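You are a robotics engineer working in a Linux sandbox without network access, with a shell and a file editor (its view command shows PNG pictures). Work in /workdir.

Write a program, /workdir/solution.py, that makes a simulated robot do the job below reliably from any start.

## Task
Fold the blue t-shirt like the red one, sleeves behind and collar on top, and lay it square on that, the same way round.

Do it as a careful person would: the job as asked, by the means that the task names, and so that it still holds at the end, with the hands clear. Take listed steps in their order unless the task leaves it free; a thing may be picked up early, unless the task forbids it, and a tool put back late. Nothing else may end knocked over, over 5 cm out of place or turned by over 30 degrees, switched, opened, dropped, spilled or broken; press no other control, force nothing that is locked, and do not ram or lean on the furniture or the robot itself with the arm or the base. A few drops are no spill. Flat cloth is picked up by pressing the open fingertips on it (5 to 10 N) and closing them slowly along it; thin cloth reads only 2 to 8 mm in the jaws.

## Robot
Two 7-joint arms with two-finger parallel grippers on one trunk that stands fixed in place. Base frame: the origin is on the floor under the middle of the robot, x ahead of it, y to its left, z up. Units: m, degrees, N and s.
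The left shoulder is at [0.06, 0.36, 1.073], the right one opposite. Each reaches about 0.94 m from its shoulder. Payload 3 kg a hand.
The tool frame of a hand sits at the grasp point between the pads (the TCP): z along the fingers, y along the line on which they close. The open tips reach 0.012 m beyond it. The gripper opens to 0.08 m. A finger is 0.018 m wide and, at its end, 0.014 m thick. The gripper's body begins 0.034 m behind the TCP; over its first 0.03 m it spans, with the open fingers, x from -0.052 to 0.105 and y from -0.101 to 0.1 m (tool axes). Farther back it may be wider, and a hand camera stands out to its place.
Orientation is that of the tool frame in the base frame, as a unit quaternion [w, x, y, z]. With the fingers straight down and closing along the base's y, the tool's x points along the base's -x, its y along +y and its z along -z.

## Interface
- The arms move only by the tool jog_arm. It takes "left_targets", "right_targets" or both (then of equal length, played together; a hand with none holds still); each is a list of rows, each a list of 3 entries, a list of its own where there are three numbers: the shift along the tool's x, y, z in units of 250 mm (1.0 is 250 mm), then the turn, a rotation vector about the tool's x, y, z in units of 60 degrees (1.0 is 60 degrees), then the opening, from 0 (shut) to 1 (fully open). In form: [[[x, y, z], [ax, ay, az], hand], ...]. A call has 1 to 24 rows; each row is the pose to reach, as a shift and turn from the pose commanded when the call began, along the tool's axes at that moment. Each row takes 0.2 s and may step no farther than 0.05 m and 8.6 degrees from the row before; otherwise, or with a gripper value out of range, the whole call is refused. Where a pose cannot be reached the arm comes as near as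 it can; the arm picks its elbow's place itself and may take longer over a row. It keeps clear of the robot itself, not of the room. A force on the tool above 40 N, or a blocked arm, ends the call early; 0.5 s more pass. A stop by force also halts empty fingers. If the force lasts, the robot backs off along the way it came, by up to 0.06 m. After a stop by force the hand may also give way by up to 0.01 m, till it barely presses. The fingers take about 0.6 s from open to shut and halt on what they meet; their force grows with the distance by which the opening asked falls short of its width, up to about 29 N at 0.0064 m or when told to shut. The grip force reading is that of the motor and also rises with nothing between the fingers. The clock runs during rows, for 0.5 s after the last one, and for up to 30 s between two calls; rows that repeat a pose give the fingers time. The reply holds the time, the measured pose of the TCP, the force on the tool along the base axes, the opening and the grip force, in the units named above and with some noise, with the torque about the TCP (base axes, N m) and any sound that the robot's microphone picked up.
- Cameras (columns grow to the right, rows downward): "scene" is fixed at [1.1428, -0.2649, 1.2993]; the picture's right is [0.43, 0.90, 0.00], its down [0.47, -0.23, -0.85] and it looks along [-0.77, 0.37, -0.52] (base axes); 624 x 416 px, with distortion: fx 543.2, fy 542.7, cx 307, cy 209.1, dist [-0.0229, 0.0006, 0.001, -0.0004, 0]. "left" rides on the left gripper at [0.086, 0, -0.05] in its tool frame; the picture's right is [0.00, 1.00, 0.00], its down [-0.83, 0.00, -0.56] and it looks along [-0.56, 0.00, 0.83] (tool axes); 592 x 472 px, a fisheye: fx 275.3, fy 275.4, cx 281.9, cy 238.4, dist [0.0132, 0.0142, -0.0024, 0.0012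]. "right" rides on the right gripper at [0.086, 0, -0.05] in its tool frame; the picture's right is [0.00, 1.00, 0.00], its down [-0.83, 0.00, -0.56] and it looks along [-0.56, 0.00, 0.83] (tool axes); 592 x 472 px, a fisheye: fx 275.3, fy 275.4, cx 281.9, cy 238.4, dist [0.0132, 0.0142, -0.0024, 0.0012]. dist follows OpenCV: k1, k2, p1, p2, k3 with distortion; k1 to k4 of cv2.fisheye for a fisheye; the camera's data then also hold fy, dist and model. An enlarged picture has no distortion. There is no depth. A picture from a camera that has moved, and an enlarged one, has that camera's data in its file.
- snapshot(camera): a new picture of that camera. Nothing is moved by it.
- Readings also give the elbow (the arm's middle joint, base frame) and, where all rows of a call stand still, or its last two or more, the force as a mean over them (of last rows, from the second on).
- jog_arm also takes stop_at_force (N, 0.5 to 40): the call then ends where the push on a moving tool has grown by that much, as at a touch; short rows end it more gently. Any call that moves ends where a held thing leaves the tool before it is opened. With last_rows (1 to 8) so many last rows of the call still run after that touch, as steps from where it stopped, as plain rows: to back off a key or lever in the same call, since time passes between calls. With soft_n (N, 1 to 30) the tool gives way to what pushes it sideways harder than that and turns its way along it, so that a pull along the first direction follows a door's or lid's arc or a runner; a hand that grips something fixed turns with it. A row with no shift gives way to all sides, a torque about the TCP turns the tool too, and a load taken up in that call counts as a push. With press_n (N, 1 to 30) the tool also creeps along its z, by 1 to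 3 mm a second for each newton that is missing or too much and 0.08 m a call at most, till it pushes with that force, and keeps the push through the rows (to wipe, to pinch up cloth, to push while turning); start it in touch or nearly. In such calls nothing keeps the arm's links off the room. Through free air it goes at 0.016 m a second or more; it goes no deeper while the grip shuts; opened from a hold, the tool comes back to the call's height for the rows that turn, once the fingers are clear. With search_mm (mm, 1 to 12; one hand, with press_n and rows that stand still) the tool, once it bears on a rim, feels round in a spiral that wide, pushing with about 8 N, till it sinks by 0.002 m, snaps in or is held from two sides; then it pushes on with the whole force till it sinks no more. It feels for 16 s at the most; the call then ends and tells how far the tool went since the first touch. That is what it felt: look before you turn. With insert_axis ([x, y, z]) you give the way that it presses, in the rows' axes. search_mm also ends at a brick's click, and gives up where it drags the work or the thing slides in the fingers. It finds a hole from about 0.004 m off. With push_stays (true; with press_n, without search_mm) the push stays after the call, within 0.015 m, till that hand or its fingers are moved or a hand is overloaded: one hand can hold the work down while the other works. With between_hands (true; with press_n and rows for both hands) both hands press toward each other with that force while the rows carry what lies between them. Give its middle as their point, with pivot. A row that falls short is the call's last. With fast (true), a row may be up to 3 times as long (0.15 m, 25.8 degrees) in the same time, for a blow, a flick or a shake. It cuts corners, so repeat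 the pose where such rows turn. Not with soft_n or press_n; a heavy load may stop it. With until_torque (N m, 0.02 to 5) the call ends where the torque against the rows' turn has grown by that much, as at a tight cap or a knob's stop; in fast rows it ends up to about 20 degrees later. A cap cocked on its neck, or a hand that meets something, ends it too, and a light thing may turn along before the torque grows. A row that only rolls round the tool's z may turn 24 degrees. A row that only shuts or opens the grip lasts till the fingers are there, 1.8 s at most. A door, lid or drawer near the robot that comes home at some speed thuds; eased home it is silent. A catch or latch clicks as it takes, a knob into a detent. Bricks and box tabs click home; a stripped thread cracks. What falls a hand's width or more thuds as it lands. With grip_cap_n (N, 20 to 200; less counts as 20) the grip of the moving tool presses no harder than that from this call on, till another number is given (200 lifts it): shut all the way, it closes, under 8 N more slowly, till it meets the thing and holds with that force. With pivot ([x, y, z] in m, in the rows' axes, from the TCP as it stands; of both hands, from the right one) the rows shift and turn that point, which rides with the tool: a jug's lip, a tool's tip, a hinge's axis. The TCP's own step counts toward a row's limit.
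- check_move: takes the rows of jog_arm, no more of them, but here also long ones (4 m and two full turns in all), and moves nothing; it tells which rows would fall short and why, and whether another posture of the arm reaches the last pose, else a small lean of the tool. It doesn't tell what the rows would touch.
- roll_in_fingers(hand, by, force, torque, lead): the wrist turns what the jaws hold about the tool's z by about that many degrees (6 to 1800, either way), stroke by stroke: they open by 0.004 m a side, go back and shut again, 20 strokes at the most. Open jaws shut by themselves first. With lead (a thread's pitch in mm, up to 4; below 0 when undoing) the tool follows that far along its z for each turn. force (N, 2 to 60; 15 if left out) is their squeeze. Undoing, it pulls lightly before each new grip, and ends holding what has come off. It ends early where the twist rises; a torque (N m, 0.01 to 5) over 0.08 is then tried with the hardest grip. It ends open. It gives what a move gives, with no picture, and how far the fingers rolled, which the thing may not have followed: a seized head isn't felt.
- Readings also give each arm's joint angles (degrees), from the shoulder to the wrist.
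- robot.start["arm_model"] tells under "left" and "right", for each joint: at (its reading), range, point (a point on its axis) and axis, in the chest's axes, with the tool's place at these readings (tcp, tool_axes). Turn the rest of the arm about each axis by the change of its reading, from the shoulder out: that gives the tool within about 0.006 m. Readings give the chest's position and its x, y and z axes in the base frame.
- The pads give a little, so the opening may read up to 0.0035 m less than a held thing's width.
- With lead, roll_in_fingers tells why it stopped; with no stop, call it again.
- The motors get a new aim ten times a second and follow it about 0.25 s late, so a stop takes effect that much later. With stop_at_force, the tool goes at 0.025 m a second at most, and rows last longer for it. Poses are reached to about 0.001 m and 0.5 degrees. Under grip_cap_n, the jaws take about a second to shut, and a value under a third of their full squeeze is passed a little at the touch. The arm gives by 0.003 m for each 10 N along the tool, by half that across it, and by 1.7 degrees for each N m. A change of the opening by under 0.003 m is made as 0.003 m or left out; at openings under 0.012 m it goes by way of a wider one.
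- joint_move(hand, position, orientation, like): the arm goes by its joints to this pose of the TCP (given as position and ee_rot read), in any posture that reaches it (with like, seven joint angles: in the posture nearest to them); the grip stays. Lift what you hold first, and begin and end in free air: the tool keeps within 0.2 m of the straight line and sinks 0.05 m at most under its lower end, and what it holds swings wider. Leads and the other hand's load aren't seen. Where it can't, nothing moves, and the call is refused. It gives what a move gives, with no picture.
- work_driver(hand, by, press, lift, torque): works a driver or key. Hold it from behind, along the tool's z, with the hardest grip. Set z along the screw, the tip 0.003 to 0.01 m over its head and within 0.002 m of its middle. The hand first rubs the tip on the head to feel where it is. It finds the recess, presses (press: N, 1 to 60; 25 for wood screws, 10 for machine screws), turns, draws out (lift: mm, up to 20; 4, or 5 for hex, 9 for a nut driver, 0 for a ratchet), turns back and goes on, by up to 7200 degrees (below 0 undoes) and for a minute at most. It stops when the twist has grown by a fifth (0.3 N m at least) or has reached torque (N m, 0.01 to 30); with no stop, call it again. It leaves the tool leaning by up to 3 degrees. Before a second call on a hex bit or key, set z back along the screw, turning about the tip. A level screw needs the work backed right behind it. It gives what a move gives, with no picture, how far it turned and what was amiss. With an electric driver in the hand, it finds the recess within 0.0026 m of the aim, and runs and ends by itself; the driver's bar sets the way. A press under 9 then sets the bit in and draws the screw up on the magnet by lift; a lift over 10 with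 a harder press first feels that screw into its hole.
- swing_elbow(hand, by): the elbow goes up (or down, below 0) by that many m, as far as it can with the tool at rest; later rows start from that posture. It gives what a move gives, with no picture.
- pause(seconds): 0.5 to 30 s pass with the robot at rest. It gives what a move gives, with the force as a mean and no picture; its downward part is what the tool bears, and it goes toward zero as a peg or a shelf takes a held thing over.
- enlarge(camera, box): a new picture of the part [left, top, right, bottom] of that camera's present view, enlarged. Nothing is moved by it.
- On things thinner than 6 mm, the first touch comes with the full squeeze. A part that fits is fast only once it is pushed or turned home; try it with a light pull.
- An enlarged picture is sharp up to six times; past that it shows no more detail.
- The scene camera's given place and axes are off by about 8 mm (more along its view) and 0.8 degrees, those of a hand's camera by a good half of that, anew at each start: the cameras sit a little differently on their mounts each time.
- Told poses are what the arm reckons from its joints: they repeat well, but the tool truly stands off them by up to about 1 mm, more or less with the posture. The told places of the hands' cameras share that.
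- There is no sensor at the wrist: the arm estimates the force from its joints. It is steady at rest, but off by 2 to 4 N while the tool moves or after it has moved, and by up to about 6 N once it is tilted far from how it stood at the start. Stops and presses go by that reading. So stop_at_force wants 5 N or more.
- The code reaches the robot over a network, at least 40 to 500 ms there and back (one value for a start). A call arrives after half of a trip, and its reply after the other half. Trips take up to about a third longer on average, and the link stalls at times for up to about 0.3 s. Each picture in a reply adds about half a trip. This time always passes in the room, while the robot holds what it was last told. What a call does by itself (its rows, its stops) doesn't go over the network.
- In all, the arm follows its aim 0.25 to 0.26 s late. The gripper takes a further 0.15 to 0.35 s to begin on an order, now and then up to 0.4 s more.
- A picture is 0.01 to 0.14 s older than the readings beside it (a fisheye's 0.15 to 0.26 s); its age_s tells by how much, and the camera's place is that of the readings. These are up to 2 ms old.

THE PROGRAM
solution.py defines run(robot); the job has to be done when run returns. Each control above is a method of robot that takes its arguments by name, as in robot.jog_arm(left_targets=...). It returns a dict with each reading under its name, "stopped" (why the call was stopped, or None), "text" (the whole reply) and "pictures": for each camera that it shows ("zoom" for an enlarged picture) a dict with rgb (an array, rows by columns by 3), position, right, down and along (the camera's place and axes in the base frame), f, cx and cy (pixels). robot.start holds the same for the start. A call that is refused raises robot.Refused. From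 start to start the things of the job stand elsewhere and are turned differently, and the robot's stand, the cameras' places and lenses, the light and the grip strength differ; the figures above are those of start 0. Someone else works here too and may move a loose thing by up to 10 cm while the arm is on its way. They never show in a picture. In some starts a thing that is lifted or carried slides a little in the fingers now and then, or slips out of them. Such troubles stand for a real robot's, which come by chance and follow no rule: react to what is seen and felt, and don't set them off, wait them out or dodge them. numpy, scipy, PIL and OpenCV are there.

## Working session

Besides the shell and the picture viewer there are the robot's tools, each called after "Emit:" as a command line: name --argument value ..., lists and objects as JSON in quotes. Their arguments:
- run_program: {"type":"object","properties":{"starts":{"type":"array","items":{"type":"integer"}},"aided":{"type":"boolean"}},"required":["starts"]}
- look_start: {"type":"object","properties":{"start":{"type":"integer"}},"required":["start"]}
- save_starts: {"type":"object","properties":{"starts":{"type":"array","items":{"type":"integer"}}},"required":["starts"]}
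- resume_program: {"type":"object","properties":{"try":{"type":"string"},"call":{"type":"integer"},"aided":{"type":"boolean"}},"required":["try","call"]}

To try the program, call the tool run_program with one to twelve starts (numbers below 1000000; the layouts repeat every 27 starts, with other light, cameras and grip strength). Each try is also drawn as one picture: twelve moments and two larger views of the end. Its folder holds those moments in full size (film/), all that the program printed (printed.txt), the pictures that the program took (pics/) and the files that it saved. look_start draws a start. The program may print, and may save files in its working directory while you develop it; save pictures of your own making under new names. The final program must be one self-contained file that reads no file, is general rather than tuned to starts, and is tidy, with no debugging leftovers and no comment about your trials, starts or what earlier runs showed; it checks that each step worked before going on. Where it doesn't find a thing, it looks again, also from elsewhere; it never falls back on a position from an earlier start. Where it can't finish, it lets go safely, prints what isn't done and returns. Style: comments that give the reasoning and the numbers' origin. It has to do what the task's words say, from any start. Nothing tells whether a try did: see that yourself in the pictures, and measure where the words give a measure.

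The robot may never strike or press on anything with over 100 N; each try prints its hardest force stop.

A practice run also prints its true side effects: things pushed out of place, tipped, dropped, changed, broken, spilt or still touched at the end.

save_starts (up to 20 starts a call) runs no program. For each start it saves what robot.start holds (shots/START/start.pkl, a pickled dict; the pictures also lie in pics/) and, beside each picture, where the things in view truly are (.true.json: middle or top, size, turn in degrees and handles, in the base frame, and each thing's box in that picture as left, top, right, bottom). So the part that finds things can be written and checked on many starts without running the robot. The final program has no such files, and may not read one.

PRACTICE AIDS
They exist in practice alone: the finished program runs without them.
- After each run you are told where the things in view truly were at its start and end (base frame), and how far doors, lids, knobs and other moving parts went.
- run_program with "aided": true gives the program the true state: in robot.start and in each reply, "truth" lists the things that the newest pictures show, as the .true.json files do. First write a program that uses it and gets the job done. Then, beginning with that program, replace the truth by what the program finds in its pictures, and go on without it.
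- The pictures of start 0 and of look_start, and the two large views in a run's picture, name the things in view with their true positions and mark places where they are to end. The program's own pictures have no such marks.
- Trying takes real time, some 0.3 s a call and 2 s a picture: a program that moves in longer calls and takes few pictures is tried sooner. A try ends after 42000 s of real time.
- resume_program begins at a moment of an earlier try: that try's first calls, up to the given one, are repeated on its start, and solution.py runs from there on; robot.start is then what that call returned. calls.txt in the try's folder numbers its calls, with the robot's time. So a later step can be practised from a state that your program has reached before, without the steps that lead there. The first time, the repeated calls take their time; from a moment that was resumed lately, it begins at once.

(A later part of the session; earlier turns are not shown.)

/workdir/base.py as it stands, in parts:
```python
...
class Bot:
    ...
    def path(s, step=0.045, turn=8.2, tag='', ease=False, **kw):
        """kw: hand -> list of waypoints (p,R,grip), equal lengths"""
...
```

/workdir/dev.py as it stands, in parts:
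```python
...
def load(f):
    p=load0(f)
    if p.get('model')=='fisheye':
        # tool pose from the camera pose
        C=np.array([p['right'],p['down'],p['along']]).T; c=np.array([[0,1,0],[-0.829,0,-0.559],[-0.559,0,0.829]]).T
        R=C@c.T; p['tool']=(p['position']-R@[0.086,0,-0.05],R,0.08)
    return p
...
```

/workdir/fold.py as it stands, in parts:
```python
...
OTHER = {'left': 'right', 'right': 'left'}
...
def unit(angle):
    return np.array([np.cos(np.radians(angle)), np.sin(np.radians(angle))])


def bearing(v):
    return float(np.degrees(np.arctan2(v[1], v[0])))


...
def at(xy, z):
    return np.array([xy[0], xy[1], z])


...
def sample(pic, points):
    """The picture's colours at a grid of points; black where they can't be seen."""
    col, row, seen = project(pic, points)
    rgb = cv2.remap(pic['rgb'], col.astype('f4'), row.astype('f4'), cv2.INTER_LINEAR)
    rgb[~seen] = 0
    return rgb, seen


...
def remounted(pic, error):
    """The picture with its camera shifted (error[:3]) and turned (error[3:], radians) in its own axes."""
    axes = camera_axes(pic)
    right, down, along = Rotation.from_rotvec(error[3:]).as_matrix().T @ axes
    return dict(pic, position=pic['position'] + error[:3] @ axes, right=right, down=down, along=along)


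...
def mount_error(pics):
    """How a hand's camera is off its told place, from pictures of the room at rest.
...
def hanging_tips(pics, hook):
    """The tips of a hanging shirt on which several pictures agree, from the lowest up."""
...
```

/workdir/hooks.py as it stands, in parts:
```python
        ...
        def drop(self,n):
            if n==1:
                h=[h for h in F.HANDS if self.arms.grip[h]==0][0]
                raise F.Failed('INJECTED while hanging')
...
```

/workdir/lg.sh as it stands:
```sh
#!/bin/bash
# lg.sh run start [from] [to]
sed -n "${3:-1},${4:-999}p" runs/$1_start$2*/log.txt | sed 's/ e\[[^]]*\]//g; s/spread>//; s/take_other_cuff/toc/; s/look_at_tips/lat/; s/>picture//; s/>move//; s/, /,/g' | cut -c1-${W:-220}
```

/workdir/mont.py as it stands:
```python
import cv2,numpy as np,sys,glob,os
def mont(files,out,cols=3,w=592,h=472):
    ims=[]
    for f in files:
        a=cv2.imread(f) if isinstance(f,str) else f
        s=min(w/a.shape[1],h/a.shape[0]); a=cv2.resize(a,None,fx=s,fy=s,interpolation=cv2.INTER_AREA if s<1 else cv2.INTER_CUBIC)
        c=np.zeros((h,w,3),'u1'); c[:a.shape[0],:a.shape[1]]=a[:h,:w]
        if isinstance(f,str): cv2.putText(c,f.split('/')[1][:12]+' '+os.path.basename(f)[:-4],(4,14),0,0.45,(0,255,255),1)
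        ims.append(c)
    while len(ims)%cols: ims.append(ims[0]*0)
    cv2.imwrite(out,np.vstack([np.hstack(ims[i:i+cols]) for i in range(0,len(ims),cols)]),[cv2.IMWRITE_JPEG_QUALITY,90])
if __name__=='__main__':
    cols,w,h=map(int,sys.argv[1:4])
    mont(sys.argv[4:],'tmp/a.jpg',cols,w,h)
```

```bash
cd /workdir && python3 mont.py 3 592 472 runs/045_start944/pics/{108,138,280,308}_right.png runs/045_start932/pics/{102,183}_right.png; ./lg.sh 045 932 49 83; grep -n "def measure_spread" -A75 fold.py
```

```text
49 [278] t=106.1 take_cuff>take>travel n8F l[0.576,-0.008,0.948] F-1.0 w0.048 r[0.362,-0.572,1.091] F-2.2 w0.08 
50 [281] t=111.0 take_cuff>take>travel n17 l[0.558,-0.055,0.826] F-1.5 w0.048 r[0.363,-0.572,1.09] F-1.6 w0.08 
51 [281] t=112.1 take_cuff>take>raise_elbows n0 l[0.558,-0.055,0.826] F-1.5 w0.048 r[0.363,-0.572,1.09] F-1.5 w0.08 
   52 pics/065_left.png take_cuff>take [[0.66,-0.135,0.733],[0.67,-0.074,0.732],[0.742,-0.093,0.731],[0.554,-0.047,0.732]] [0.672,-0.023,0.732] 0.22 0.795
53 [290] t=115.3 take_cuff>take n10 l[0.557,-0.056,0.755] F-0.6 w0.048 r[0.363,-0.572,1.09] F-1.5 w0.08 
54 [299] t=116.9 take_cuff>take>press>stay n4 l[0.558,-0.057,0.744] F6.6 w0.0478 r[0.363,-0.572,1.09] F-1.6 w0.08 
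55 [312] t=118.4 take_cuff>take>press>stay n4 l[0.558,-0.057,0.744] F7.8 w0.0478 r[0.363,-0.572,1.09] F-1.6 w0.08 
56 [486] t=124.9 take_cuff>take>stay n2 l[0.558,-0.058,0.744] F8.2 w0.0045 r[0.363,-0.572,1.09] F-1.7 w0.08 
57 [594] t=129.9 hang n21 l[0.493,0.1,1.418] F-0.1 w0.0042 r[0.363,-0.572,1.09] F-1.3 w0.08 
58 [635] t=132.2 take_hanging_tip>reach_out>unwind n0 l[0.494,0.1,1.417] F-0.4 w0.0042 r[0.68,-0.419,1.06] F-1.3 w0.08 
59 [679] t=134.9 take_hanging_tip>lat n8F l[0.494,0.1,1.417] F-0.8 w0.0042 r[0.504,-0.21,0.938] F-1.9 w0.08 
   60 pics/076_right.png take_hanging_tip>lat [[0.514,0.134,1.071],[0.489,0.075,0.914],[0.521,0.079,0.952],[0.492,0.104,1.405]] [0.549,0.133,1.179] 0.13 1.417
61 [703] t=136.2 take_hanging_tip>lat n1F l[0.495,0.1,1.416] F-2.2 w0.0042 r[0.438,-0.206,0.937] F-0.7 w0.08 
   62 pics/078_right.png take_hanging_tip>lat [[0.515,0.135,1.072],[0.487,0.076,0.915],[0.52,0.082,0.953],[0.491,0.104,1.405]] [0.551,0.131,1.18] 0.13 1.417
63 [730] t=137.7 take_hanging_tip>lat n2F l[0.493,0.1,1.418] F-1.7 w0.0042 r[0.568,-0.2,0.938] F-1.0 w0.08 
   64 pics/080_right.png take_hanging_tip>lat [[0.515,0.133,1.07],[0.489,0.074,0.914],[0.519,0.079,0.951],[0.492,0.105,1.404]] [0.552,0.13,1.179] 0.12 1.417
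65 [757] t=139.2 take_hanging_tip>lat n1F l[0.493,0.1,1.417] F-3.5 w0.0042 r[0.63,-0.179,0.937] F-1.1 w0.08 
   66 pics/083_right.png take_hanging_tip>lat [[0.515,0.134,1.07],[0.488,0.075,0.914],[0.518,0.08,0.952],[0.492,0.104,1.404]] [0.551,0.13,1.179] 0.13 1.417
67 [801] t=141.8 take_hanging_tip>turn_holder n7 l[0.493,0.1,1.417] F-1.7 w0.0042 r[0.629,-0.179,0.938] F-0.4 w0.08 
68 [823] t=143.3 take_hanging_tip n4 l[0.493,0.099,1.417] F-0.6 w0.0042 r[0.535,-0.055,0.962] F-1.6 w0.08 
69 [850] t=145.0 take_hanging_tip n5 l[0.493,0.099,1.417] F-2.1 w0.0042 r[0.512,0.076,0.963] F-1.2 w0.08 
70 [906] t=148.1 take_hanging_tip>stay n1 l[0.493,0.1,1.417] F-2.2 w0.0042 r[0.511,0.076,0.963] F-0.9 w0.0038 
71 [995] t=152.7 swing_level n19 l[0.392,-0.101,1.13] F-1.2 w0.0042 r[0.706,-0.415,1.13] F-2.6 w0.0038 
72 [1130] t=156.2 move n13 l[0.569,0.075,0.777] F-1.0 w0.0042 r[0.881,-0.238,0.777] F-0.8 w0.0038 
73 [1198] t=157.8 release>stay n1 l[0.569,0.075,0.777] F-1.1 w0.0402 r[0.881,-0.238,0.778] F-0.4 w0.0398 
74 [1214] t=158.8 release>raise_elbows n0 l[0.569,0.075,0.777] F-1.2 w0.0402 r[0.881,-0.238,0.778] F-0.4 w0.0398 
75 [1232] t=159.8 release>raise_elbows n0 l[0.569,0.075,0.777] F-1.2 w0.0402 r[0.881,-0.238,0.778] F-0.5 w0.0398 
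76 [1254] t=161.3 release n3 l[0.543,0.078,0.894] F-1.7 w0.0402 r[0.88,-0.267,0.893] F-0.3 w0.0398 
77 [1256] t=164.0 halve>look_at_pile>look>travel n9F l[0.498,0.126,1.016] F-2.2 w0.08 r[0.363,-0.571,1.089] F-2.2 w0.0798 
78 [1256] t=165.2 halve>look_at_pile>look>pause n0 l[0.498,0.126,1.016] F-0.5 w0.08 r[0.362,-0.571,1.09] F-1.6 w0.0798 
   79 pics/099_left.png halve>look_at_pile>look [[0.585,-0.263,0.732],[0.899,-0.28,0.741],[0.902,-0.228,0.731],[0.566,0.083,0.731]] [0.679,-0.133,0.732] 0.49 0.773
80 [1260] t=169.0 halve>look>travel n7F l[0.363,0.571,1.09] F-1.1 w0.08 r[0.715,-0.185,1.074] F-2.7 w0.0798 
81 [1261] t=170.2 halve>look>pause n0 l[0.363,0.571,1.09] F-1.2 w0.08 r[0.715,-0.186,1.074] F-2.9 w0.0798 
   82 pics/102_right.png halve>look [[0.585,-0.263,0.732],[0.899,-0.28,0.741],[0.902,-0.228,0.731],[0.566,0.083,0.731]] [0.679,-0.133,0.732] 0.49 0.773
Mishap in the step "halve": the spread shirt does not lie flat.
458:def measure_spread(pic, guess, table):
459-    """Frame of the spread shirt, its origin on the line to lift it by, and its outline."""
460-    view = TopView(pic, guess, table.top + LAYER, 0.34)
461-    _, outline, disc = shirt_shape(view)
462-    # The side seams run straight from the armpits, just below the print, to the table's edge.
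463-    frame = guess.moved(0.03) if disc is None else Frame(disc, guess.angle)
464-    sides, armpits, rim = [], [], frame.local(outline)
465-    for side in (1, -1):
466-        ends = [e for e in np.arange(-0.08, -0.16, -0.005)
467-                if table.outside(frame.world((e, side * BODY / 2))) < 0]
468-        offset, slope = edge_line(outline, frame, side, min(ends, default=-0.08), -0.03)
469-        sleeve = (side * (rim[:, 1] - offset - slope * rim[:, 0]) > 0.02) & (rim[:, 0] > -0.08)
470-        sides.append((offset, slope))
471-        armpits.append(rim[sleeve, 0].min(initial=1))
472-    (left, a), (right, b) = sides
473-    width = left - right - CREASE * (a - b)
474-    if abs(width - BODY) > 0.03 or abs(left + right) / 2 > 0.03 or abs(a - b) > 0.25 or max(armpits) > 0.08:
475-        raise Failed('the spread shirt does not lie flat')
476-    # The part above the sleeves' tips lies folded back, under the shirt or else over the print.
477-    if disc is None:
478-        frame = frame.moved(np.mean(armpits) + 0.006, (left + right) / 2, np.degrees((a + b) / 2))
479-    else:
480-        frame = frame.moved(0, (left + right) / 4, np.degrees((a + b) / 2))
481-    rim = frame.local(outline)
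482-    tops = [rim[np.abs(rim[:, 1] - y) < 0.005, 0].max(initial=0) for y in (HALF_HOLD, -HALF_HOLD)]
483-    if disc is None and not flap_hides_front(pic, frame.moved(np.mean(tops)), table.top + 2 * LAYER):
484-        raise FaceDown('the spread shirt shows its back')
485-    # Unfolded, the shoulders are 0.133 above the print where the hands go; keep the jaws clear of that flap.
486-    return frame.moved(-np.clip(0.133 - 2 * min(tops) + 0.027, CREASE, CREASE + 0.01)), outline
487-
488-
489-def measure_halved(pic, guess, table):
490-    """Frame of the doubled shirt, its origin in the middle of the fold, its length and outline."""
491-    view = TopView(pic, guess, table.top + 2 * LAYER, 0.36)
492-    blob, outline, disc = shirt_shape(view)
493-    if disc is None:
494-        raise FaceDown('the front of the doubled shirt does not show')
495-    back, slope = edge_line(outline, Frame(disc, guess.angle + 90), 1, -0.13, 0.13)
496-    frame = Frame(disc, guess.angle).moved(-back, 0, np.degrees(slope))
497-    neck = collar_on_top(view, blob, frame, back + NECK)
498-    rim = frame.local(outline)
499-    length = rim[np.abs(rim[:, 1]) < 0.1, 0].max()
500-    widths = [edge_line(outline, frame, side, 0.02, 0.14)[0] for side in (1, -1)]
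501-    # Beyond these limits the hem would stick out, or the parcel be too long or lopsided.
502-    if back < CREASE - 0.015 or length > LENGTH + 0.014 or abs(neck[1]) > 0.022 or np.abs(widths).min() < 0.125:
503-        raise Failed(f'the doubled shirt is askew ({length:.3f} long, collar {abs(neck[1]):.3f} off its middle)')
504-    # The top half's centre line runs through print and collar; go half way from the fold's normal to it.
505-    return frame.moved(0, 0, np.degrees(neck[1] / NECK) / 2), length, outline
506-
507-
508-def measure_parcel(pic, pile):
509-    """How far the parcel is from neat: the worst of its faults, as a share of what the task allows."""
510-    view = TopView(pic, pile.frame, pile.top - 0.015, 0.2)
511-    if view.area(opened(is_red(view.rgb), 2) & (pile.outside(view.xy) > 0.012)) > 0.025**2:
512-        raise Failed('the pile has shifted from under the parcel')
513-    view = TopView(pic, pile.frame, pile.top + 0.02, 0.3)
514-    blob, outline, _ = shirt_shape(view)
515-    neck = collar_on_top(view, blob, pile.frame, pile.half[0] - 0.07)
516-    rim = pile.frame.local(outline)
517-    low, high = rim.min(0), rim.max(0)
518-    edges = np.abs(np.r_[low + pile.half, high - pile.half]).max()
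519-    size = np.abs(high - low - 2 * pile.half - 0.003).max()    # from above, the pile's rounded rim hides that much
520-    # Whatever reaches beyond the straight run of a side or of the fold sticks out.
521-    out = []
522-    for turn, axis in ((0, 0), (180, 0), (90, 1)):
523-        frame = pile.frame.moved(0, 0, turn)
524-        offset, slope = edge_line(outline, frame, 1, 0.03 - pile.half[axis], pile.half[axis] - 0.03)
525-        p = frame.local(outline)
526-        out.append((p[:, 1] - offset - slope * p[:, 0]).max())
527-        edges = max(edges, abs(offset - pile.half[1 - axis]))
528-    filled = view.area(blob) / np.prod(high - low)
529-    off_centre = abs(neck[1] - (low[1] + high[1]) / 2)
530-    print(f'The parcel is off by {edges:.3f} at its edges, {size:.3f} in size and {off_centre:.3f} at the collar;'
531-          f' it sticks out by {max(out):.3f} and fills {filled:.0%} of its rectangle.')
532-    return max(max(edges, size, off_centre) / 0.025, max(out) / 0.015, (1 - filled) / 0.22)
533-
```

View /workdir/tmp/a.jpg

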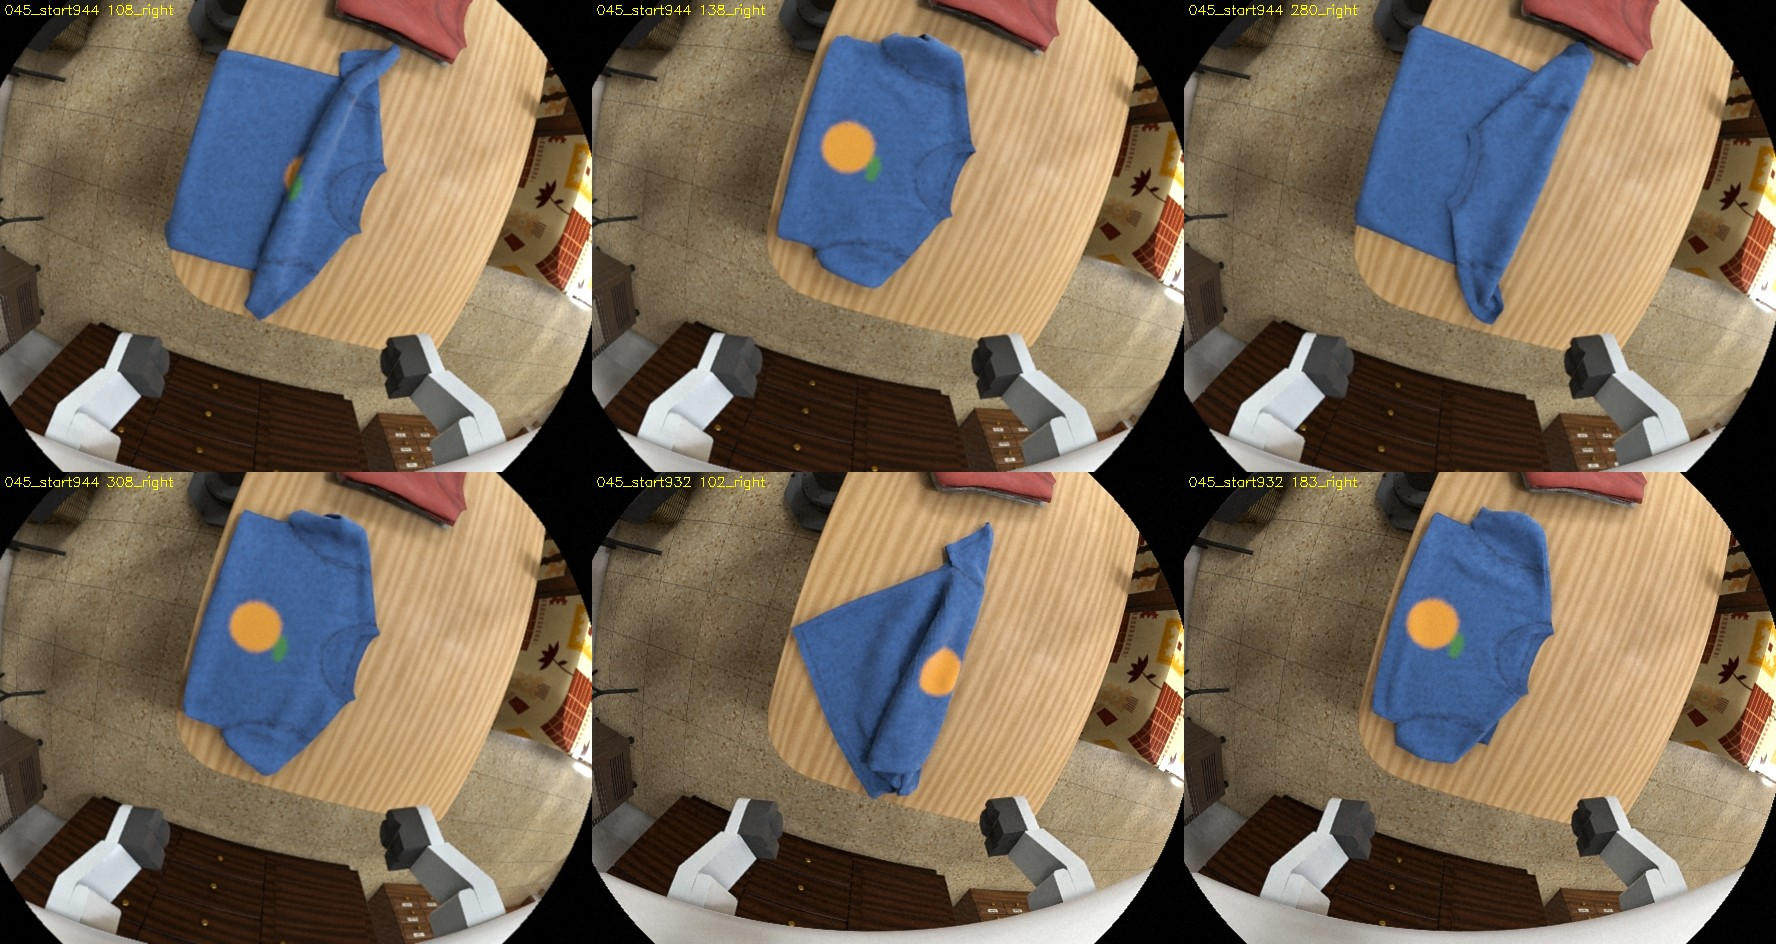

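```bash
cd /workdir && cat > t61.py <<'E'
import sys,re,ast,numpy as np
names=['hemA','hemB','slvA','slvB','neck']
for d in sys.argv[1:]:
    print('==',d); pos={}; last=None; n=0
    for l in open(d+'/log.txt'):
        if l.startswith('Mishap'): print(l.strip()); continue
        m=re.match(r'(\d+) \[\d+\] t=\S+ (\S+) n\S+ l(\[.*?\]) F\S+ w(\S+) .*? r(\[.*?\]) F\S+ w(\S+)',l)
        if m:
            pos={'l':np.array(eval(m[3])),'r':np.array(eval(m[5]))}; w={'l':float(m[4]),'r':float(m[6])}
            if m[2].endswith('take_cuff>take>stay'): print(m[1],'pinch',w)
            if m[2].endswith('turn_holder>move'): print('      turn')
            if m[2].endswith('take_hanging_tip>stay') and max(w.values())<0.03:
                t=min(pos,key=lambda h:pos[h][2])
                print(m[1],'   grab',t,w[t],'depth',round(max(p[2] for p in pos.values())-pos[t][2],3),'near',[(names[i],round(x,3)) for i,x in enumerate(np.linalg.norm(last-pos[t],axis=1)) if x<0.07])
            if m[2].endswith('hang>move'): n=0
            continue
        m=re.match(r'\s+(\d+) (\S+) (\S+) (\[\[.*?\]\]) (\[.*?\])',l)
        if m and 'look_at_tips' in m[3]:
            last=np.array(eval(m[4])+[eval(m[5])]); h=max(pos,key=lambda h:pos[h][2])
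            if n==0: print(m[1],m[2],'hang',h,w[h],{a:float(round(b,3)) for a,b in zip(names,np.linalg.norm(last-pos[h],axis=1))})
            n+=1
E
python3 t61.py runs/045_start{944,932,935,933,952,946} | sed 's/np.float64//g' | uniq -c | cut -c5-200
```

```text
  1 == runs/045_start944
  1 62 pinch {'l': 0.0036, 'r': 0.0801}
  1 66 pics/081_right.png hang l 0.0036 {'hemA': 0.351, 'hemB': 0.505, 'slvA': 0.473, 'slvB': 0.013, 'neck': 0.245}
  1       turn
  1 76    grab r 0.0036 depth 0.454 near [('slvA', (0.033))]
  1 Mishap in the step "g": the doubled shirt is askew (0.252 long, collar 0.000 off its middle).
  1 130 pinch {'l': 0.0795, 'r': 0.0036}
  1 134 pics/161_left.png hang r 0.0033 {'hemA': 0.49, 'hemB': 0.349, 'slvA': 0.033, 'slvB': 0.44, 'neck': 0.197}
  3       turn
  1 170    grab l 0.0024 depth 0.462 near [('hemA', (0.035)), ('slvB', (0.064))]
  1 178 pics/209_right.png hang l 0.0024 {'hemA': 0.028, 'hemB': 0.265, 'slvA': 0.484, 'slvB': 0.318, 'neck': 0.418}
  3       turn
  1 214    grab r 0.003 depth 0.462 near [('slvA', (0.034)), ('neck', (0.051))]
  1 222 pics/256_left.png hang r 0.003 {'hemA': 0.497, 'hemB': 0.316, 'slvA': 0.027, 'slvB': 0.465, 'neck': 0.24}
  1       turn
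  1 232    grab l 0.0036 depth 0.442 near []
  1 Mishap in the step "g": the doubled shirt is askew (0.252 long, collar 0.001 off its middle).
  1 286 pinch {'l': 0.0801, 'r': 0.0051}
  1 290 pics/329_left.png hang r 0.0045 {'hemA': 0.503, 'hemB': 0.347, 'slvA': 0.013, 'slvB': 0.455, 'neck': 0.211}
  3       turn
  1 326    grab l 0.0036 depth 0.487 near [('hemA', (0.026)), ('slvB', (0.056))]
  1 334 pics/375_right.png hang l 0.0033 {'hemA': 0.025, 'hemB': 0.267, 'slvA': 0.496, 'slvB': 0.328, 'neck': 0.417}
  2       turn
  1 353    grab r 0.0018 depth 0.446 near [('neck', (0.068))]
  2       turn
  1 384    grab r 0.003 depth 0.467 near [('slvA', (0.039))]
  1 392 pics/436_left.png hang r 0.003 {'hemA': 0.489, 'hemB': 0.329, 'slvA': 0.033, 'slvB': 0.438, 'neck': 0.201}
  3       turn
  1 428    grab l 0.0039 depth 0.458 near [('hemA', (0.033))]
  1 436 pics/481_right.png hang l 0.0039 {'hemA': 0.023, 'hemB': 0.251, 'slvA': 0.498, 'slvB': 0.347, 'neck': 0.439}
  3       turn
  1 472    grab r 0.0039 depth 0.47 near [('slvA', (0.042)), ('neck', (0.04))]
  1 Mishap in the step "halve": the spread shirt does not lie flat.
  1 == runs/045_start932
  1 56 pinch {'l': 0.0045, 'r': 0.08}
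  1 60 pics/076_right.png hang l 0.0042 {'hemA': 0.348, 'hemB': 0.504, 'slvA': 0.466, 'slvB': 0.013, 'neck': 0.246}
  1       turn
  1 70    grab r 0.0038 depth 0.454 near [('hemB', (0.054)), ('slvA', (0.014))]
  1 Mishap in the step "halve": the spread shirt does not lie flat.
  1 101 pinch {'l': 0.0048, 'r': 0.0798}
  1 105 pics/129_right.png hang l 0.0048 {'hemA': 0.334, 'hemB': 0.496, 'slvA': 0.468, 'slvB': 0.01, 'neck': 0.243}
  1       turn
  1 115    grab r 0.0026 depth 0.455 near [('hemB', (0.046)), ('slvA', (0.05))]
  1 Mishap in the step "g": INJECTED stack.
  1 193 pinch {'l': 0.0798, 'r': 0.0061}
  1 197 pics/232_left.png hang r 0.0034 {'hemA': 0.446, 'hemB': 0.411, 'slvA': 0.19, 'slvB': 0.297, 'neck': 0.047}
  1 206    grab l 0.0029 depth 0.415 near [('hemA', (0.057)), ('hemB', (0.056))]
  1 214 pics/250_right.png hang l 0.0029 {'hemA': 0.016, 'hemB': 0.227, 'slvA': 0.436, 'slvB': 0.352, 'neck': 0.404}
  1 223    grab r 0.0062 depth 0.414 near [('slvA', (0.023)), ('neck', (0.014))]
  1 236    grab r 0.0054 depth 0.423 near [('slvA', (0.025)), ('neck', (0.019))]
  1 249    grab r 0.0061 depth 0.42 near [('slvA', (0.031)), ('neck', (0.018))]
  1 257 pics/296_left.png hang r 0.0061 {'hemA': 0.437, 'hemB': 0.322, 'slvA': 0.029, 'slvB': 0.279, 'neck': 0.025}
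  1 266    grab l 0.0026 depth 0.419 near [('hemA', (0.02))]
  1 274 pics/314_right.png hang l 0.0026 {'hemA': 0.017, 'hemB': 0.25, 'slvA': 0.483, 'slvB': 0.342, 'neck': 0.426}
  3       turn
  1 310    grab r 0.0037 depth 0.459 near [('slvA', (0.026))]
  1 Mishap in the step "halve": an edge of the shirt is missing.
  1 == runs/045_start935
  1 65 pinch {'l': 0.0032, 'r': 0.0799}
  1 69 pics/085_right.png hang l 0.0032 {'hemA': 0.352, 'hemB': 0.502, 'slvA': 0.471, 'slvB': 0.008, 'neck': 0.244}
  1       turn
  1 79    grab r 0.0025 depth 0.453 near [('slvA', (0.025))]
  1 Mishap in the step "g": INJECTED stack.
  1 159 pinch {'l': 0.0043, 'r': 0.0799}
  1 163 pics/194_right.png hang l 0.0036 {'hemA': 0.398, 'hemB': 0.454, 'slvA': 0.304, 'slvB': 0.171, 'neck': 0.054}
  1 172    grab r 0.0025 depth 0.423 near [('hemA', (0.033)), ('hemB', (0.054))]
  1 180 pics/212_left.png hang r 0.0025 {'hemA': 0.278, 'hemB': 0.028, 'slvA': 0.313, 'slvB': 0.49, 'neck': 0.411}
  3       turn
  1 216    grab l 0.0025 depth 0.461 near [('slvB', (0.031))]
  1 224 pics/259_right.png hang l 0.0025 {'hemA': 0.345, 'hemB': 0.492, 'slvA': 0.423, 'slvB': 0.037, 'neck': 0.182}
  3       turn
  1 260    grab r 0.0029 depth 0.466 near [('hemB', (0.028))]
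  1 268 pics/306_left.png hang r 0.0029 {'hemA': 0.276, 'hemB': 0.017, 'slvA': 0.31, 'slvB': 0.494, 'neck': 0.419}
  3       turn
  1 304    grab l 0.0025 depth 0.469 near [('slvB', (0.024))]
  1 Mishap in the step "halve": the spread shirt does not lie flat.
  1 332 pinch {'l': 0.0054, 'r': 0.0799}
  1 336 pics/377_right.png hang l 0.0054 {'hemA': 0.356, 'hemB': 0.518, 'slvA': 0.469, 'slvB': 0.011, 'neck': 0.234}
  3       turn
  1 372    grab r 0.0025 depth 0.495 near [('hemB', (0.032)), ('slvA', (0.06))]
  1 380 pics/423_left.png hang r 0.0025 {'hemA': 0.246, 'hemB': 0.024, 'slvA': 0.353, 'slvB': 0.49, 'neck': 0.429}
  2       turn
  1 407    grab l 0.0047 depth 0.429 near [('neck', (0.032))]
  1       turn
  1 429    grab l 0.0025 depth 0.445 near []
  1 437 pics/482_right.png hang l 0.0025 {'hemA': 0.314, 'hemB': 0.478, 'slvA': 0.433, 'slvB': 0.043, 'neck': 0.207}
  3       turn
  1 473    grab r 0.0025 depth 0.448 near [('hemB', (0.028))]
  1 481 pics/528_left.png hang r 0.0025 {'hemA': 0.253, 'hemB': 0.025, 'slvA': 0.341, 'slvB': 0.489, 'neck': 0.428}
  3       turn
  1 517    grab l 0.0032 depth 0.459 near [('slvB', (0.027))]
  1 Mishap in the step "halve": the spread shirt does not lie flat.
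  1 == runs/045_start933
  1 65 pinch {'l': 0.0048, 'r': 0.0799}
  1 69 pics/086_right.png hang l 0.0048 {'hemA': 0.35, 'hemB': 0.505, 'slvA': 0.476, 'slvB': 0.009, 'neck': 0.245}
  1       turn
  1 79    grab r 0.0026 depth 0.459 near [('hemB', (0.059)), ('slvA', (0.022))]
  1 Mishap in the step "g": INJECTED wrong side.
  1 101 pinch {'l': 0.0799, 'r': 0.0058}
  1 105 pics/128_left.png hang r 0.0053 {'hemA': 0.348, 'hemB': 0.509, 'slvA': 0.486, 'slvB': 0.014, 'neck': 0.254}
  2       turn
  1 124    grab l 0.0026 depth 0.465 near [('slvA', (0.049))]
  1 Mishap in the step "halve": the spread shirt shows its back.
  1 152 pinch {'l': 0.0794, 'r': 0.0046}
  1 156 pics/185_left.png hang r 0.0041 {'hemA': 0.459, 'hemB': 0.293, 'slvA': 0.036, 'slvB': 0.448, 'neck': 0.205}
  1 165    grab l 0.0022 depth 0.437 near [('hemA', (0.037))]
  1 173 pics/204_right.png hang l 0.0022 {'hemA': 0.02, 'hemB': 0.264, 'slvA': 0.494, 'slvB': 0.329, 'neck': 0.418}
  3       turn
  1 209    grab r 0.0029 depth 0.47 near [('slvA', (0.029)), ('neck', (0.064))]
  1 217 pics/251_left.png hang r 0.0026 {'hemA': 0.491, 'hemB': 0.337, 'slvA': 0.027, 'slvB': 0.395, 'neck': 0.139}
  3       turn
  1 253    grab l 0.0024 depth 0.476 near [('hemA', (0.025))]
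  1 261 pics/297_right.png hang l 0.0024 {'hemA': 0.017, 'hemB': 0.282, 'slvA': 0.504, 'slvB': 0.328, 'neck': 0.43}
  3       turn
  1 297    grab r 0.0048 depth 0.479 near [('slvA', (0.02))]
  1 310    grab r 0.0024 depth 0.468 near [('slvA', (0.048))]
  1 Mishap in the step "halve": the spread shirt does not lie flat.
  1 == runs/045_start952
  1 60 pinch {'l': 0.0034, 'r': 0.08}
  1 64 pics/082_right.png hang l 0.0033 {'hemA': 0.351, 'hemB': 0.502, 'slvA': 0.474, 'slvB': 0.014, 'neck': 0.247}
  1       turn
  1 74    grab r 0.0029 depth 0.452 near [('slvA', (0.037))]
  1 Mishap in the step "g": INJECTED wrong side.
  1 96 pinch {'l': 0.0027, 'r': 0.08}
  1 100 pics/125_right.png hang l 0.0025 {'hemA': 0.258, 'hemB': 0.106, 'slvA': 0.273, 'slvB': 0.415, 'neck': 0.349}
  1 109    grab r 0.0024 depth 0.38 near [('slvB', (0.031))]
  1 117 pics/144_left.png hang r 0.0024 {'hemA': 0.332, 'hemB': 0.489, 'slvA': 0.441, 'slvB': 0.023, 'neck': 0.201}
  3       turn
  1 153    grab l 0.0022 depth 0.466 near [('hemB', (0.021))]
  1 161 pics/192_right.png hang l 0.0022 {'hemA': 0.267, 'hemB': 0.018, 'slvA': 0.351, 'slvB': 0.501, 'neck': 0.452}
  1       turn
  1 171    grab r 0.0033 depth 0.439 near []
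  1 Mishap in the step "halve": an edge of the shirt is missing.
  1 212 pinch {'l': 0.08, 'r': 0.003}
  1 216 pics/253_left.png hang r 0.0029 {'hemA': 0.357, 'hemB': 0.509, 'slvA': 0.484, 'slvB': 0.006, 'neck': 0.239}
  1       turn
  1 226    grab l 0.0 depth 0.455 near [('slvA', (0.028))]
  2       turn
  1 249    grab l 0.0022 depth 0.464 near [('slvA', (0.021))]
  1 Mishap in the step "halve": the spread shirt shows its back.
  1 == runs/045_start946
  1 65 pinch {'l': 0.0032, 'r': 0.0801}
  1 69 pics/086_right.png hang l 0.0031 {'hemA': 0.352, 'hemB': 0.503, 'slvA': 0.474, 'slvB': 0.01, 'neck': 0.247}
  1       turn
  1 79    grab r 0.0036 depth 0.449 near [('slvA', (0.03))]
  1 Mishap in the step "g": INJECTED stack.
  1 158 pinch {'l': 0.0063, 'r': 0.0796}
  1 162 pics/194_right.png hang l 0.0049 {'hemA': 0.078, 'hemB': 0.185, 'slvA': 0.281, 'slvB': 0.176, 'neck': 0.049}
  1 171    grab r 0.0 depth 0.285 near []
  1 184    grab r 0.0 depth 0.297 near []
  1 197    grab r 0.0 depth 0.286 near []
  1 Mishap in the step "spread": no tip of the hanging shirt was caught.
  1 224 pinch {'l': 0.0046, 'r': 0.0801}
  1 228 pics/265_right.png hang l 0.0044 {'hemA': 0.021, 'hemB': 0.267, 'slvA': 0.451, 'slvB': 0.023, 'neck': 0.271}
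  1 237    grab r 0.0026 depth 0.426 near [('slvA', (0.02))]
  1 245 pics/284_left.png hang r 0.0026 {'hemA': 0.5, 'hemB': 0.337, 'slvA': 0.026, 'slvB': 0.479, 'neck': 0.255}
  1       turn
  1 255    grab l 0.0037 depth 0.463 near [('hemA', (0.065)), ('slvB', (0.051))]
```

```bash
cd /workdir && cat dev.py; cat t58.py; grep -n "def hanging_tips" -B32 -A62 fold.py
```

```text
import glob, json, pickle, numpy as np, cv2, importlib, os
def build():
    open('/workdir/fold.py','w').write(''.join(open(f).read() for f in sorted(glob.glob('/workdir/src/*.py'))).rstrip()+'\n')
build()
import fold as F
from lib0 import load as load0
import mont
def load(f):
    p=load0(f)
    if p.get('model')=='fisheye':
        # tool pose from the camera pose
        C=np.array([p['right'],p['down'],p['along']]).T; c=np.array([[0,1,0],[-0.829,0,-0.559],[-0.559,0,0.829]]).T
        R=C@c.T; p['tool']=(p['position']-R@[0.086,0,-0.05],R,0.08)
    return p
def pix(view,xy):
    l=(view.frame.local(xy)-view.local[0,0])/view.step; return np.round(l).astype('i4')
def rect(s): return s.frame.world(np.array([[1,1],[1,-1],[-1,-1],[-1,1]])*s.half)
def show(view,polys=(),pts=(),text=''):
    a=view.rgb[...,::-1].copy()
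    for p,c in polys: cv2.polylines(a,[pix(view,p)],True,c,1)
    for p,c in pts: cv2.circle(a,tuple(int(x) for x in pix(view,p)),4,c,1)
    a=np.ascontiguousarray(a.transpose(1,0,2)[::-1,::-1])
    cv2.putText(a,text,(3,14),0,0.45,(255,255,255),3); cv2.putText(a,text,(3,14),0,0.45,(0,0,0),1); return a
def truth(k):
    T={}
    for f in glob.glob(f'/workdir/shots/{k%27}/**/*.true.json',recursive=True):
        for t in json.load(open(f))['things']: T[t['name']]=t
    return T['blue t-shirt'],T['folded red t-shirt']
from un import *
import sys
np.set_printoptions(suppress=True,precision=3,linewidth=200)
R=Run(sys.argv[1]); looks=[i for i,f in R.pic.items() if f in R.looks]; last=0; ims=[]
for g in R.sides():
    if any(last<i<g[0][0] for i in looks): print('--- new spread')
    last=g[0][0]; taker='left' if 'left' in os.path.basename(g[0][1]) else 'right'; hook=np.array([0.49,-0.1*F.SIGN[taker],0.7305+0.69])
    pics=[R.L(f) for _,f in g]; tips=F.hanging_tips(pics,hook); reach=[np.linalg.norm(t-hook) for t in tips]
    ok=len(tips)>1 and reach[1]>0.46 and reach[0]-reach[1]<0.034
    print(os.path.basename(g[0][1])[:-4],np.round(np.array(reach)*1000).astype(int),'SLEEVE' if ok else '',end=' | ')
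    p=pics[0]; across=F.at(F.unit(F.bearing(hook-p['position'])+90),0); lat,drop=np.arange(0.16,-0.16,-0.002),np.arange(-0.02,0.56,0.002)
    a=F.sample(p,hook+lat[None,:,None]*across-drop[:,None,None]*F.UP)[0][...,::-1]; a=np.ascontiguousarray((255*(a/255.)**0.7).astype('u1'))
    cv2.putText(a,os.path.basename(g[0][1])[:-4].replace('eft','').replace('ight','')+(' S' if ok else ''),(2,14),0,0.5,(0,0,255),2); cv2.putText(a,' '.join(str(int(1000*r)) for r in reach),(2,284),0,0.45,(0,0,255),1); ims.append(a)
for n in range(0,len(ims),48): mont.mont(ims[n:n+48],f'tmp/h{n//48}.jpg',12,160,290)
print(len(ims))
563-
564-
565-def lowest_tips(pic, hook):
566-    """Directions from the camera to the tips along the lower edge of a shirt that hangs from a point."""
567-    across = at(unit(bearing(hook - pic['position']) + 90), 0)
568-    lateral, drop = np.arange(-0.2, 0.2, 0.002), np.arange(0.08, 0.6, 0.002)
569-    rgb, seen = sample(pic, hook + lateral[None, :, None] * across - drop[:, None, None] * UP)
570-    r, g, b = channels(rgb)
571-    # On its shady side the cloth is dark, and its rim as grey as the walls. Black things
572-    # in the room are so too: grey counts only within 0.01 of what is plainly blue.
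573-    room = seen & (g > np.percentile(g[seen], 50)) & (g < 255) & (b < 1.5 * r)
574-    dark = seen & (r < 0.5 * np.percentile(r[seen], 75))
575-    blueness = cv2.blur(b, (3, 3)) / cv2.blur(r, (3, 3)) / np.median((b / r)[room])
576-    core = opened(dark & (blueness > 1.15), 1) | opened(seen & (blueness > 1.55), 2)
577-    blob, _ = main_blob(core | dark & (blueness > 0.93) & grown(core, 5), close=1)
578-    depth = np.where(blob, drop[:, None], 0).max(0)
579-    tips = []
580-    for i in find_peaks(gaussian_filter(depth, 0.7), height=0.2, prominence=0.005, distance=10)[0]:
581-        near = (np.abs(lateral - lateral[i]) < 0.014) & (np.abs(depth - depth[i]) < 0.004)
582-        ray = hook + lateral[near].mean() * across - depth[near].max() * UP - pic['position']
583-        tips.append(ray / np.linalg.norm(ray))
584-    return tips
585-
586-
587-def crossing(lines):
588-    """The point nearest to lines of sight (eye, direction), and the farthest that one of them passes from it."""
589-    across = np.array([np.eye(3) - np.outer(ray, ray) for _, ray in lines])
590-    eyes = np.array([eye for eye, _ in lines])
591-    point = np.linalg.lstsq(across.sum(0), np.einsum('nij,nj->i', across, eyes), rcond=None)[0]
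592-    return point, np.linalg.norm(np.einsum('nij,nj->ni', across, point - eyes), axis=1).max()
593-
594-
595:def hanging_tips(pics, hook):
596-    """The tips of a hanging shirt on which several pictures agree, from the lowest up."""
597-    sights = [[None] + [(pic['position'], ray) for ray in lowest_tips(pic, hook)] for pic in pics]
598-    found = []
599-    for choice in product(*sights):
600-        lines = [line for line in choice if line]
601-        if len(lines) >= 2:
602-            point, miss = crossing(lines)
603-            if miss < 0.003 * len(lines) and np.linalg.norm((point - hook)[:2]) < 0.14 and hook[2] - point[2] < 0.54:
604-                found.append((miss - len(lines), point, {id(line) for line in lines}))
605-    tips, used = [], set()
606-    for _, point, lines in sorted(found, key=lambda f: f[0]):
607-        if not lines & used and all(np.linalg.norm(point - tip) > 0.03 for tip in tips):
608-            tips.append(point)
609-            used |= lines
610-    return sorted(tips, key=lambda tip: tip[2])
611-
612-# ---------------------------------------------------------------- the arms
613-
614-# A hand points down, its camera looking towards 'yaw'. 'lean' swings the finger tips towards
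615-# that heading, about the line on which the jaws close; 'roll' swings them to its left.
616-Pose = namedtuple('Pose', 'p yaw lean roll grip')
617-DOWN = np.diag([-1.0, 1.0, -1.0])
618-CAMERA = np.array([0.086, 0.0, -0.05])
619-# Finger tips and the lower corners of the gripper's body and camera, in the tool's axes.
620-HULL = np.array([[x, s * y, z] for s in (1, -1) for x, y, z in
621-                 ((0, 0.03, TIP), (-0.035, 0.1, -0.036), (0.035, 0.1, -0.036), (0.105, 0.03, -0.034))])
622-HAND_LENGTH = 0.207                    # from the TCP back to the last joint
623-LONGEST, SHORTEST = 0.695, 0.30        # shoulder to wrist: the elbow's range, with a little to spare
624-WRIST_RANGE = 150                      # the last joint turns 166 degrees either way
625-
626-
627-def orient(yaw, lean=0.0, roll=0.0):
628-    angles = np.stack(np.broadcast_arrays(yaw, roll, -np.asarray(lean)), -1)
629-    return Rotation.from_euler('ZXY', angles, degrees=True).as_matrix() @ DOWN
630-
631-
632-def easy_yaw(hand, p):
633-    """The heading at which the last joint stands in the middle of its range."""
634-    return bearing(p[:2] - SHOULDER[hand][:2]) - 45 * SIGN[hand]
635-
636-
637-def normed(v):
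638-    return v / np.linalg.norm(v, axis=-1, keepdims=True)
639-
640-
641-def square_to(v, axis):
642-    return normed(v - (v * axis).sum(-1, keepdims=True) * axis)
643-
644-
645-def arm_shape(hand, p, rot):
646-    """The arm's stretch, and centres of balls that cover it, with the elbow carried high.
647-
648-    The links' lengths are those of robot.start['arm_model'].
649-    """
650-    jaws, fingers = rot[..., 1], rot[..., 2]
651-    last = p - HAND_LENGTH * fingers
652-    forearm = last - SHOULDER[hand] - 0.2 * UP
653-    for _ in range(3):                        # the wrist is offset towards the forearm, which depends on it
654-        out = square_to(forearm, fingers)
655-        wrist = last - 0.088 * out
656-        line, stretch = normed(wrist - SHOULDER[hand]), np.linalg.norm(wrist - SHOULDER[hand], axis=-1)
657-        dip = np.arccos(np.clip((stretch**2 + 0.393**2 - 0.327**2) / (2 * 0.393 * stretch), -1, 1)) + np.radians(12)
```

```bash
cd /workdir && cat un.py; cat > t62.py <<'E'
"""collect all hangs of aided runs with truth"""
from dev import *
import sys,re
def hangs(d):
    out=[]; pos={}; cur=None; cal={'left':[],'right':[]}
    for l in open(d+'/log.txt'):
        m=re.match(r'(\d+) \[\d+\] t=\S+ (\S+) n\S+ l(\[.*?\]) F\S+ w(\S+) .*? r(\[.*?\]) F\S+ w(\S+)',l)
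        if m:
            pos={'left':np.array(eval(m[3])),'right':np.array(eval(m[5]))}
            if m[2].endswith('hang>move'):
                h=max(pos,key=lambda h:pos[h][2]); cur=dict(d=d,call=int(m[1]),holder=h,hook=pos[h],pics=[],truth=[]); out.append(cur)
            continue
        m=re.match(r'\s+(\d+) (\S+) (\S+)(?: (\[\[.*?\]\]) (\[.*?\]))?',l)
        if m and 'calibrate' in m[3]: cal['left' if 'left' in m[2] else 'right'].append(d+'/'+m[2])
        if m and 'look_at_tips' in m[3] and m[4]:
            cur['pics'].append(d+'/'+m[2]); cur['truth'].append(np.array(eval(m[4])+[eval(m[5])]))
    return [h for h in out if len(h['pics'])>=4],cal
if __name__=='__main__':
    from collections import Counter
    c=Counter()
    for d in sorted(glob.glob('runs/0[2-4]*')):
        if os.path.exists(d+'/log.txt'):
            try: H,cal=hangs(d)
            except Exception as e: print(d,e); continue
            c[d[5:8],len(cal['left'])]+=len(H)
    print(c)
E
python3 t62.py
```

```text
"""helpers for unaided runs"""
from dev import *
class Run:
    def __init__(s,d):
        s.d=d; s.C=C=[l.split() for l in open(d+'/calls.txt')]
        pics=sorted(glob.glob(d+'/pics/*.png'),key=lambda f:(int(os.path.basename(f).split('_')[0]),f)); snaps=[i for i,c in enumerate(C) if c[3]=='snapshot']; off=len(pics)-len(snaps)
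        s.pic={i:pics[n+off] for n,i in enumerate(snaps)}; k=lambda i:C[i][3] if i<len(C) else ''; s.k=k
        cal=[s.pic[i+j] for i in snaps if k(i-1)=='pause' and k(i+1)=='snapshot' for j in(0,1)][:10]
        s.looks=[s.pic[i] for i in snaps if k(i-1)=='pause' and k(i+1)!='snapshot']
        f=d+'/mounts.pkl'
        if not os.path.exists(f): pickle.dump({h:F.mount_error([load(f) for f in cal if h in os.path.basename(f)]) for h in F.HANDS},open(f,'wb'))
        s.M=pickle.load(open(f,'rb'))
    def L(s,f):
        if '/' not in f: f=s.d+'/pics/'+f
        return F.remounted(load(f),s.M['left' if 'left' in os.path.basename(f) else 'right'])
    def sides(s):
        out=[]
        for i,f in s.pic.items():
            j=json.load(open(f[:-4]+'.json'))
            if j.get('model')=='fisheye' and j['along'][2]>0.3: out.append((i,f))
        return [out[n:n+4] for n in range(0,len(out),4)]
Counter({('045', 5): 60, ('023', 5): 54, ('026', 5): 53, ('029', 5): 17, ('039', 5): 13, ('038', 5): 12, ('041', 5): 11, ('030', 5): 10, ('041', 10): 1, ('020', 5): 0, ('021', 5): 0, ('022', 5): 0, ('024', 5): 0, ('031', 0): 0, ('032', 0): 0, ('033', 0): 0, ('034', 0): 0, ('035', 0): 0, ('036', 0): 0, ('037', 0): 0, ('040', 0): 0})
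```

```bash
cd /workdir && cat > t63.py <<'E'
from t62 import *
from multiprocessing import Pool
def job(d):
    H,cal=hangs(d)
    if not H or len(cal['left'])<5: return []
    f=d+'/mounts.pkl'
    if not os.path.exists(f): pickle.dump({h:F.mount_error([load(x) for x in cal[h][-5:]]) for h in F.HANDS},open(f,'wb'))
    M=pickle.load(open(f,'rb'))
    for h in H:
        h['M']=M[F.OTHER[h['holder']]]; h['tips']=[]; h['ims']=[]
        for n in range(0,len(h['pics'])-3,4):
            pics=[F.remounted(load(x),h['M']) for x in h['pics'][n:n+4]]
            h['tips'].append(F.hanging_tips(pics,h['hook']))
            for p in pics:
                hook=h['hook']; across=F.at(F.unit(F.bearing(hook-p['position'])+90),0); lat,drop=np.arange(0.16,-0.16,-0.002),np.arange(-0.02,0.56,0.002)
                h['ims'].append(F.sample(p,hook+lat[None,:,None]*across-drop[:,None,None]*F.UP)[0])
    return H
if __name__=='__main__':
    D=[d for r in('026','029','030','038','039','041','045') for d in sorted(glob.glob(f'runs/{r}_*')) if os.path.exists(d+'/log.txt')]
    with Pool(2) as p: H=sum(p.map(job,D,1),[])
    pickle.dump(H,open('tmp/hangs.pkl','wb')); print(len(H))
E
time OMP_NUM_THREADS=1 python3 t63.py
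cat > t64.py <<'E'
from dev import *
H=pickle.load(open('tmp/hangs.pkl','rb'))
rows=[]
for h in H:
    D=np.linalg.norm(h['truth'][0]-h['hook'],axis=1); i=D.argmin()
    kind='sleeve' if i in(2,3) and D[5-i]>0.38 else 'hem' if i<2 and D[2+i]>0.46 else 'other'
    h['kind']=kind
    rows.append((kind,h['d'][5:],h['call'],(D*1000).astype(int).tolist(),' | '.join(' '.join(str(int(1000*np.linalg.norm(t-h['hook']))) for t in tips) for tips in h['tips'])))
if __name__=='__main__':
  for r in sorted(rows):
    if r[0]!='other' and (r[0]=='hem' or '|' in r[4] or r[2]>85): print(*r)
E
python3 t64.py
```

```text
multiprocessing.pool.RemoteTraceback: 
"""
Traceback (most recent call last):
  File "/workdir/t63.py", line 7, in job
    if not os.path.exists(f): pickle.dump({h:F.mount_error([load(x) for x in cal[h][-5:]]) for h in F.HANDS},open(f,'wb'))
                                                            ~~~~^^^
  File "/workdir/dev.py", line 9, in load
    p=load0(f)
  File "/workdir/lib0.py", line 29, in load
    p=json.load(open(fn+'.json'))
                ~~~~^^^^^^^^^^^^
FileNotFoundError: [Errno 2] No such file or directory: 'runs/026_start330/pics/009_left.json'
"""

The above exception was the direct cause of the following exception:

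Traceback (most recent call last):
  File "/workdir/t63.py", line 20, in <module>
    with Pool(2) as p: H=sum(p.map(job,D,1),[])
                             ~~~~~^^^^^^^^^
FileNotFoundError: [Errno 2] No such file or directory: 'runs/026_start330/pics/009_left.json'

real	1m40.733s
user	2m54.189s
sys	0m7.798s
Traceback (most recent call last):
  File "/workdir/t64.py", line 2, in <module>
    H=pickle.load(open('tmp/hangs.pkl','rb'))
                  ~~~~^^^^^^^^^^^^^^^^^^^^^^
FileNotFoundError: [Errno 2] No such file or directory: 'tmp/hangs.pkl'
```

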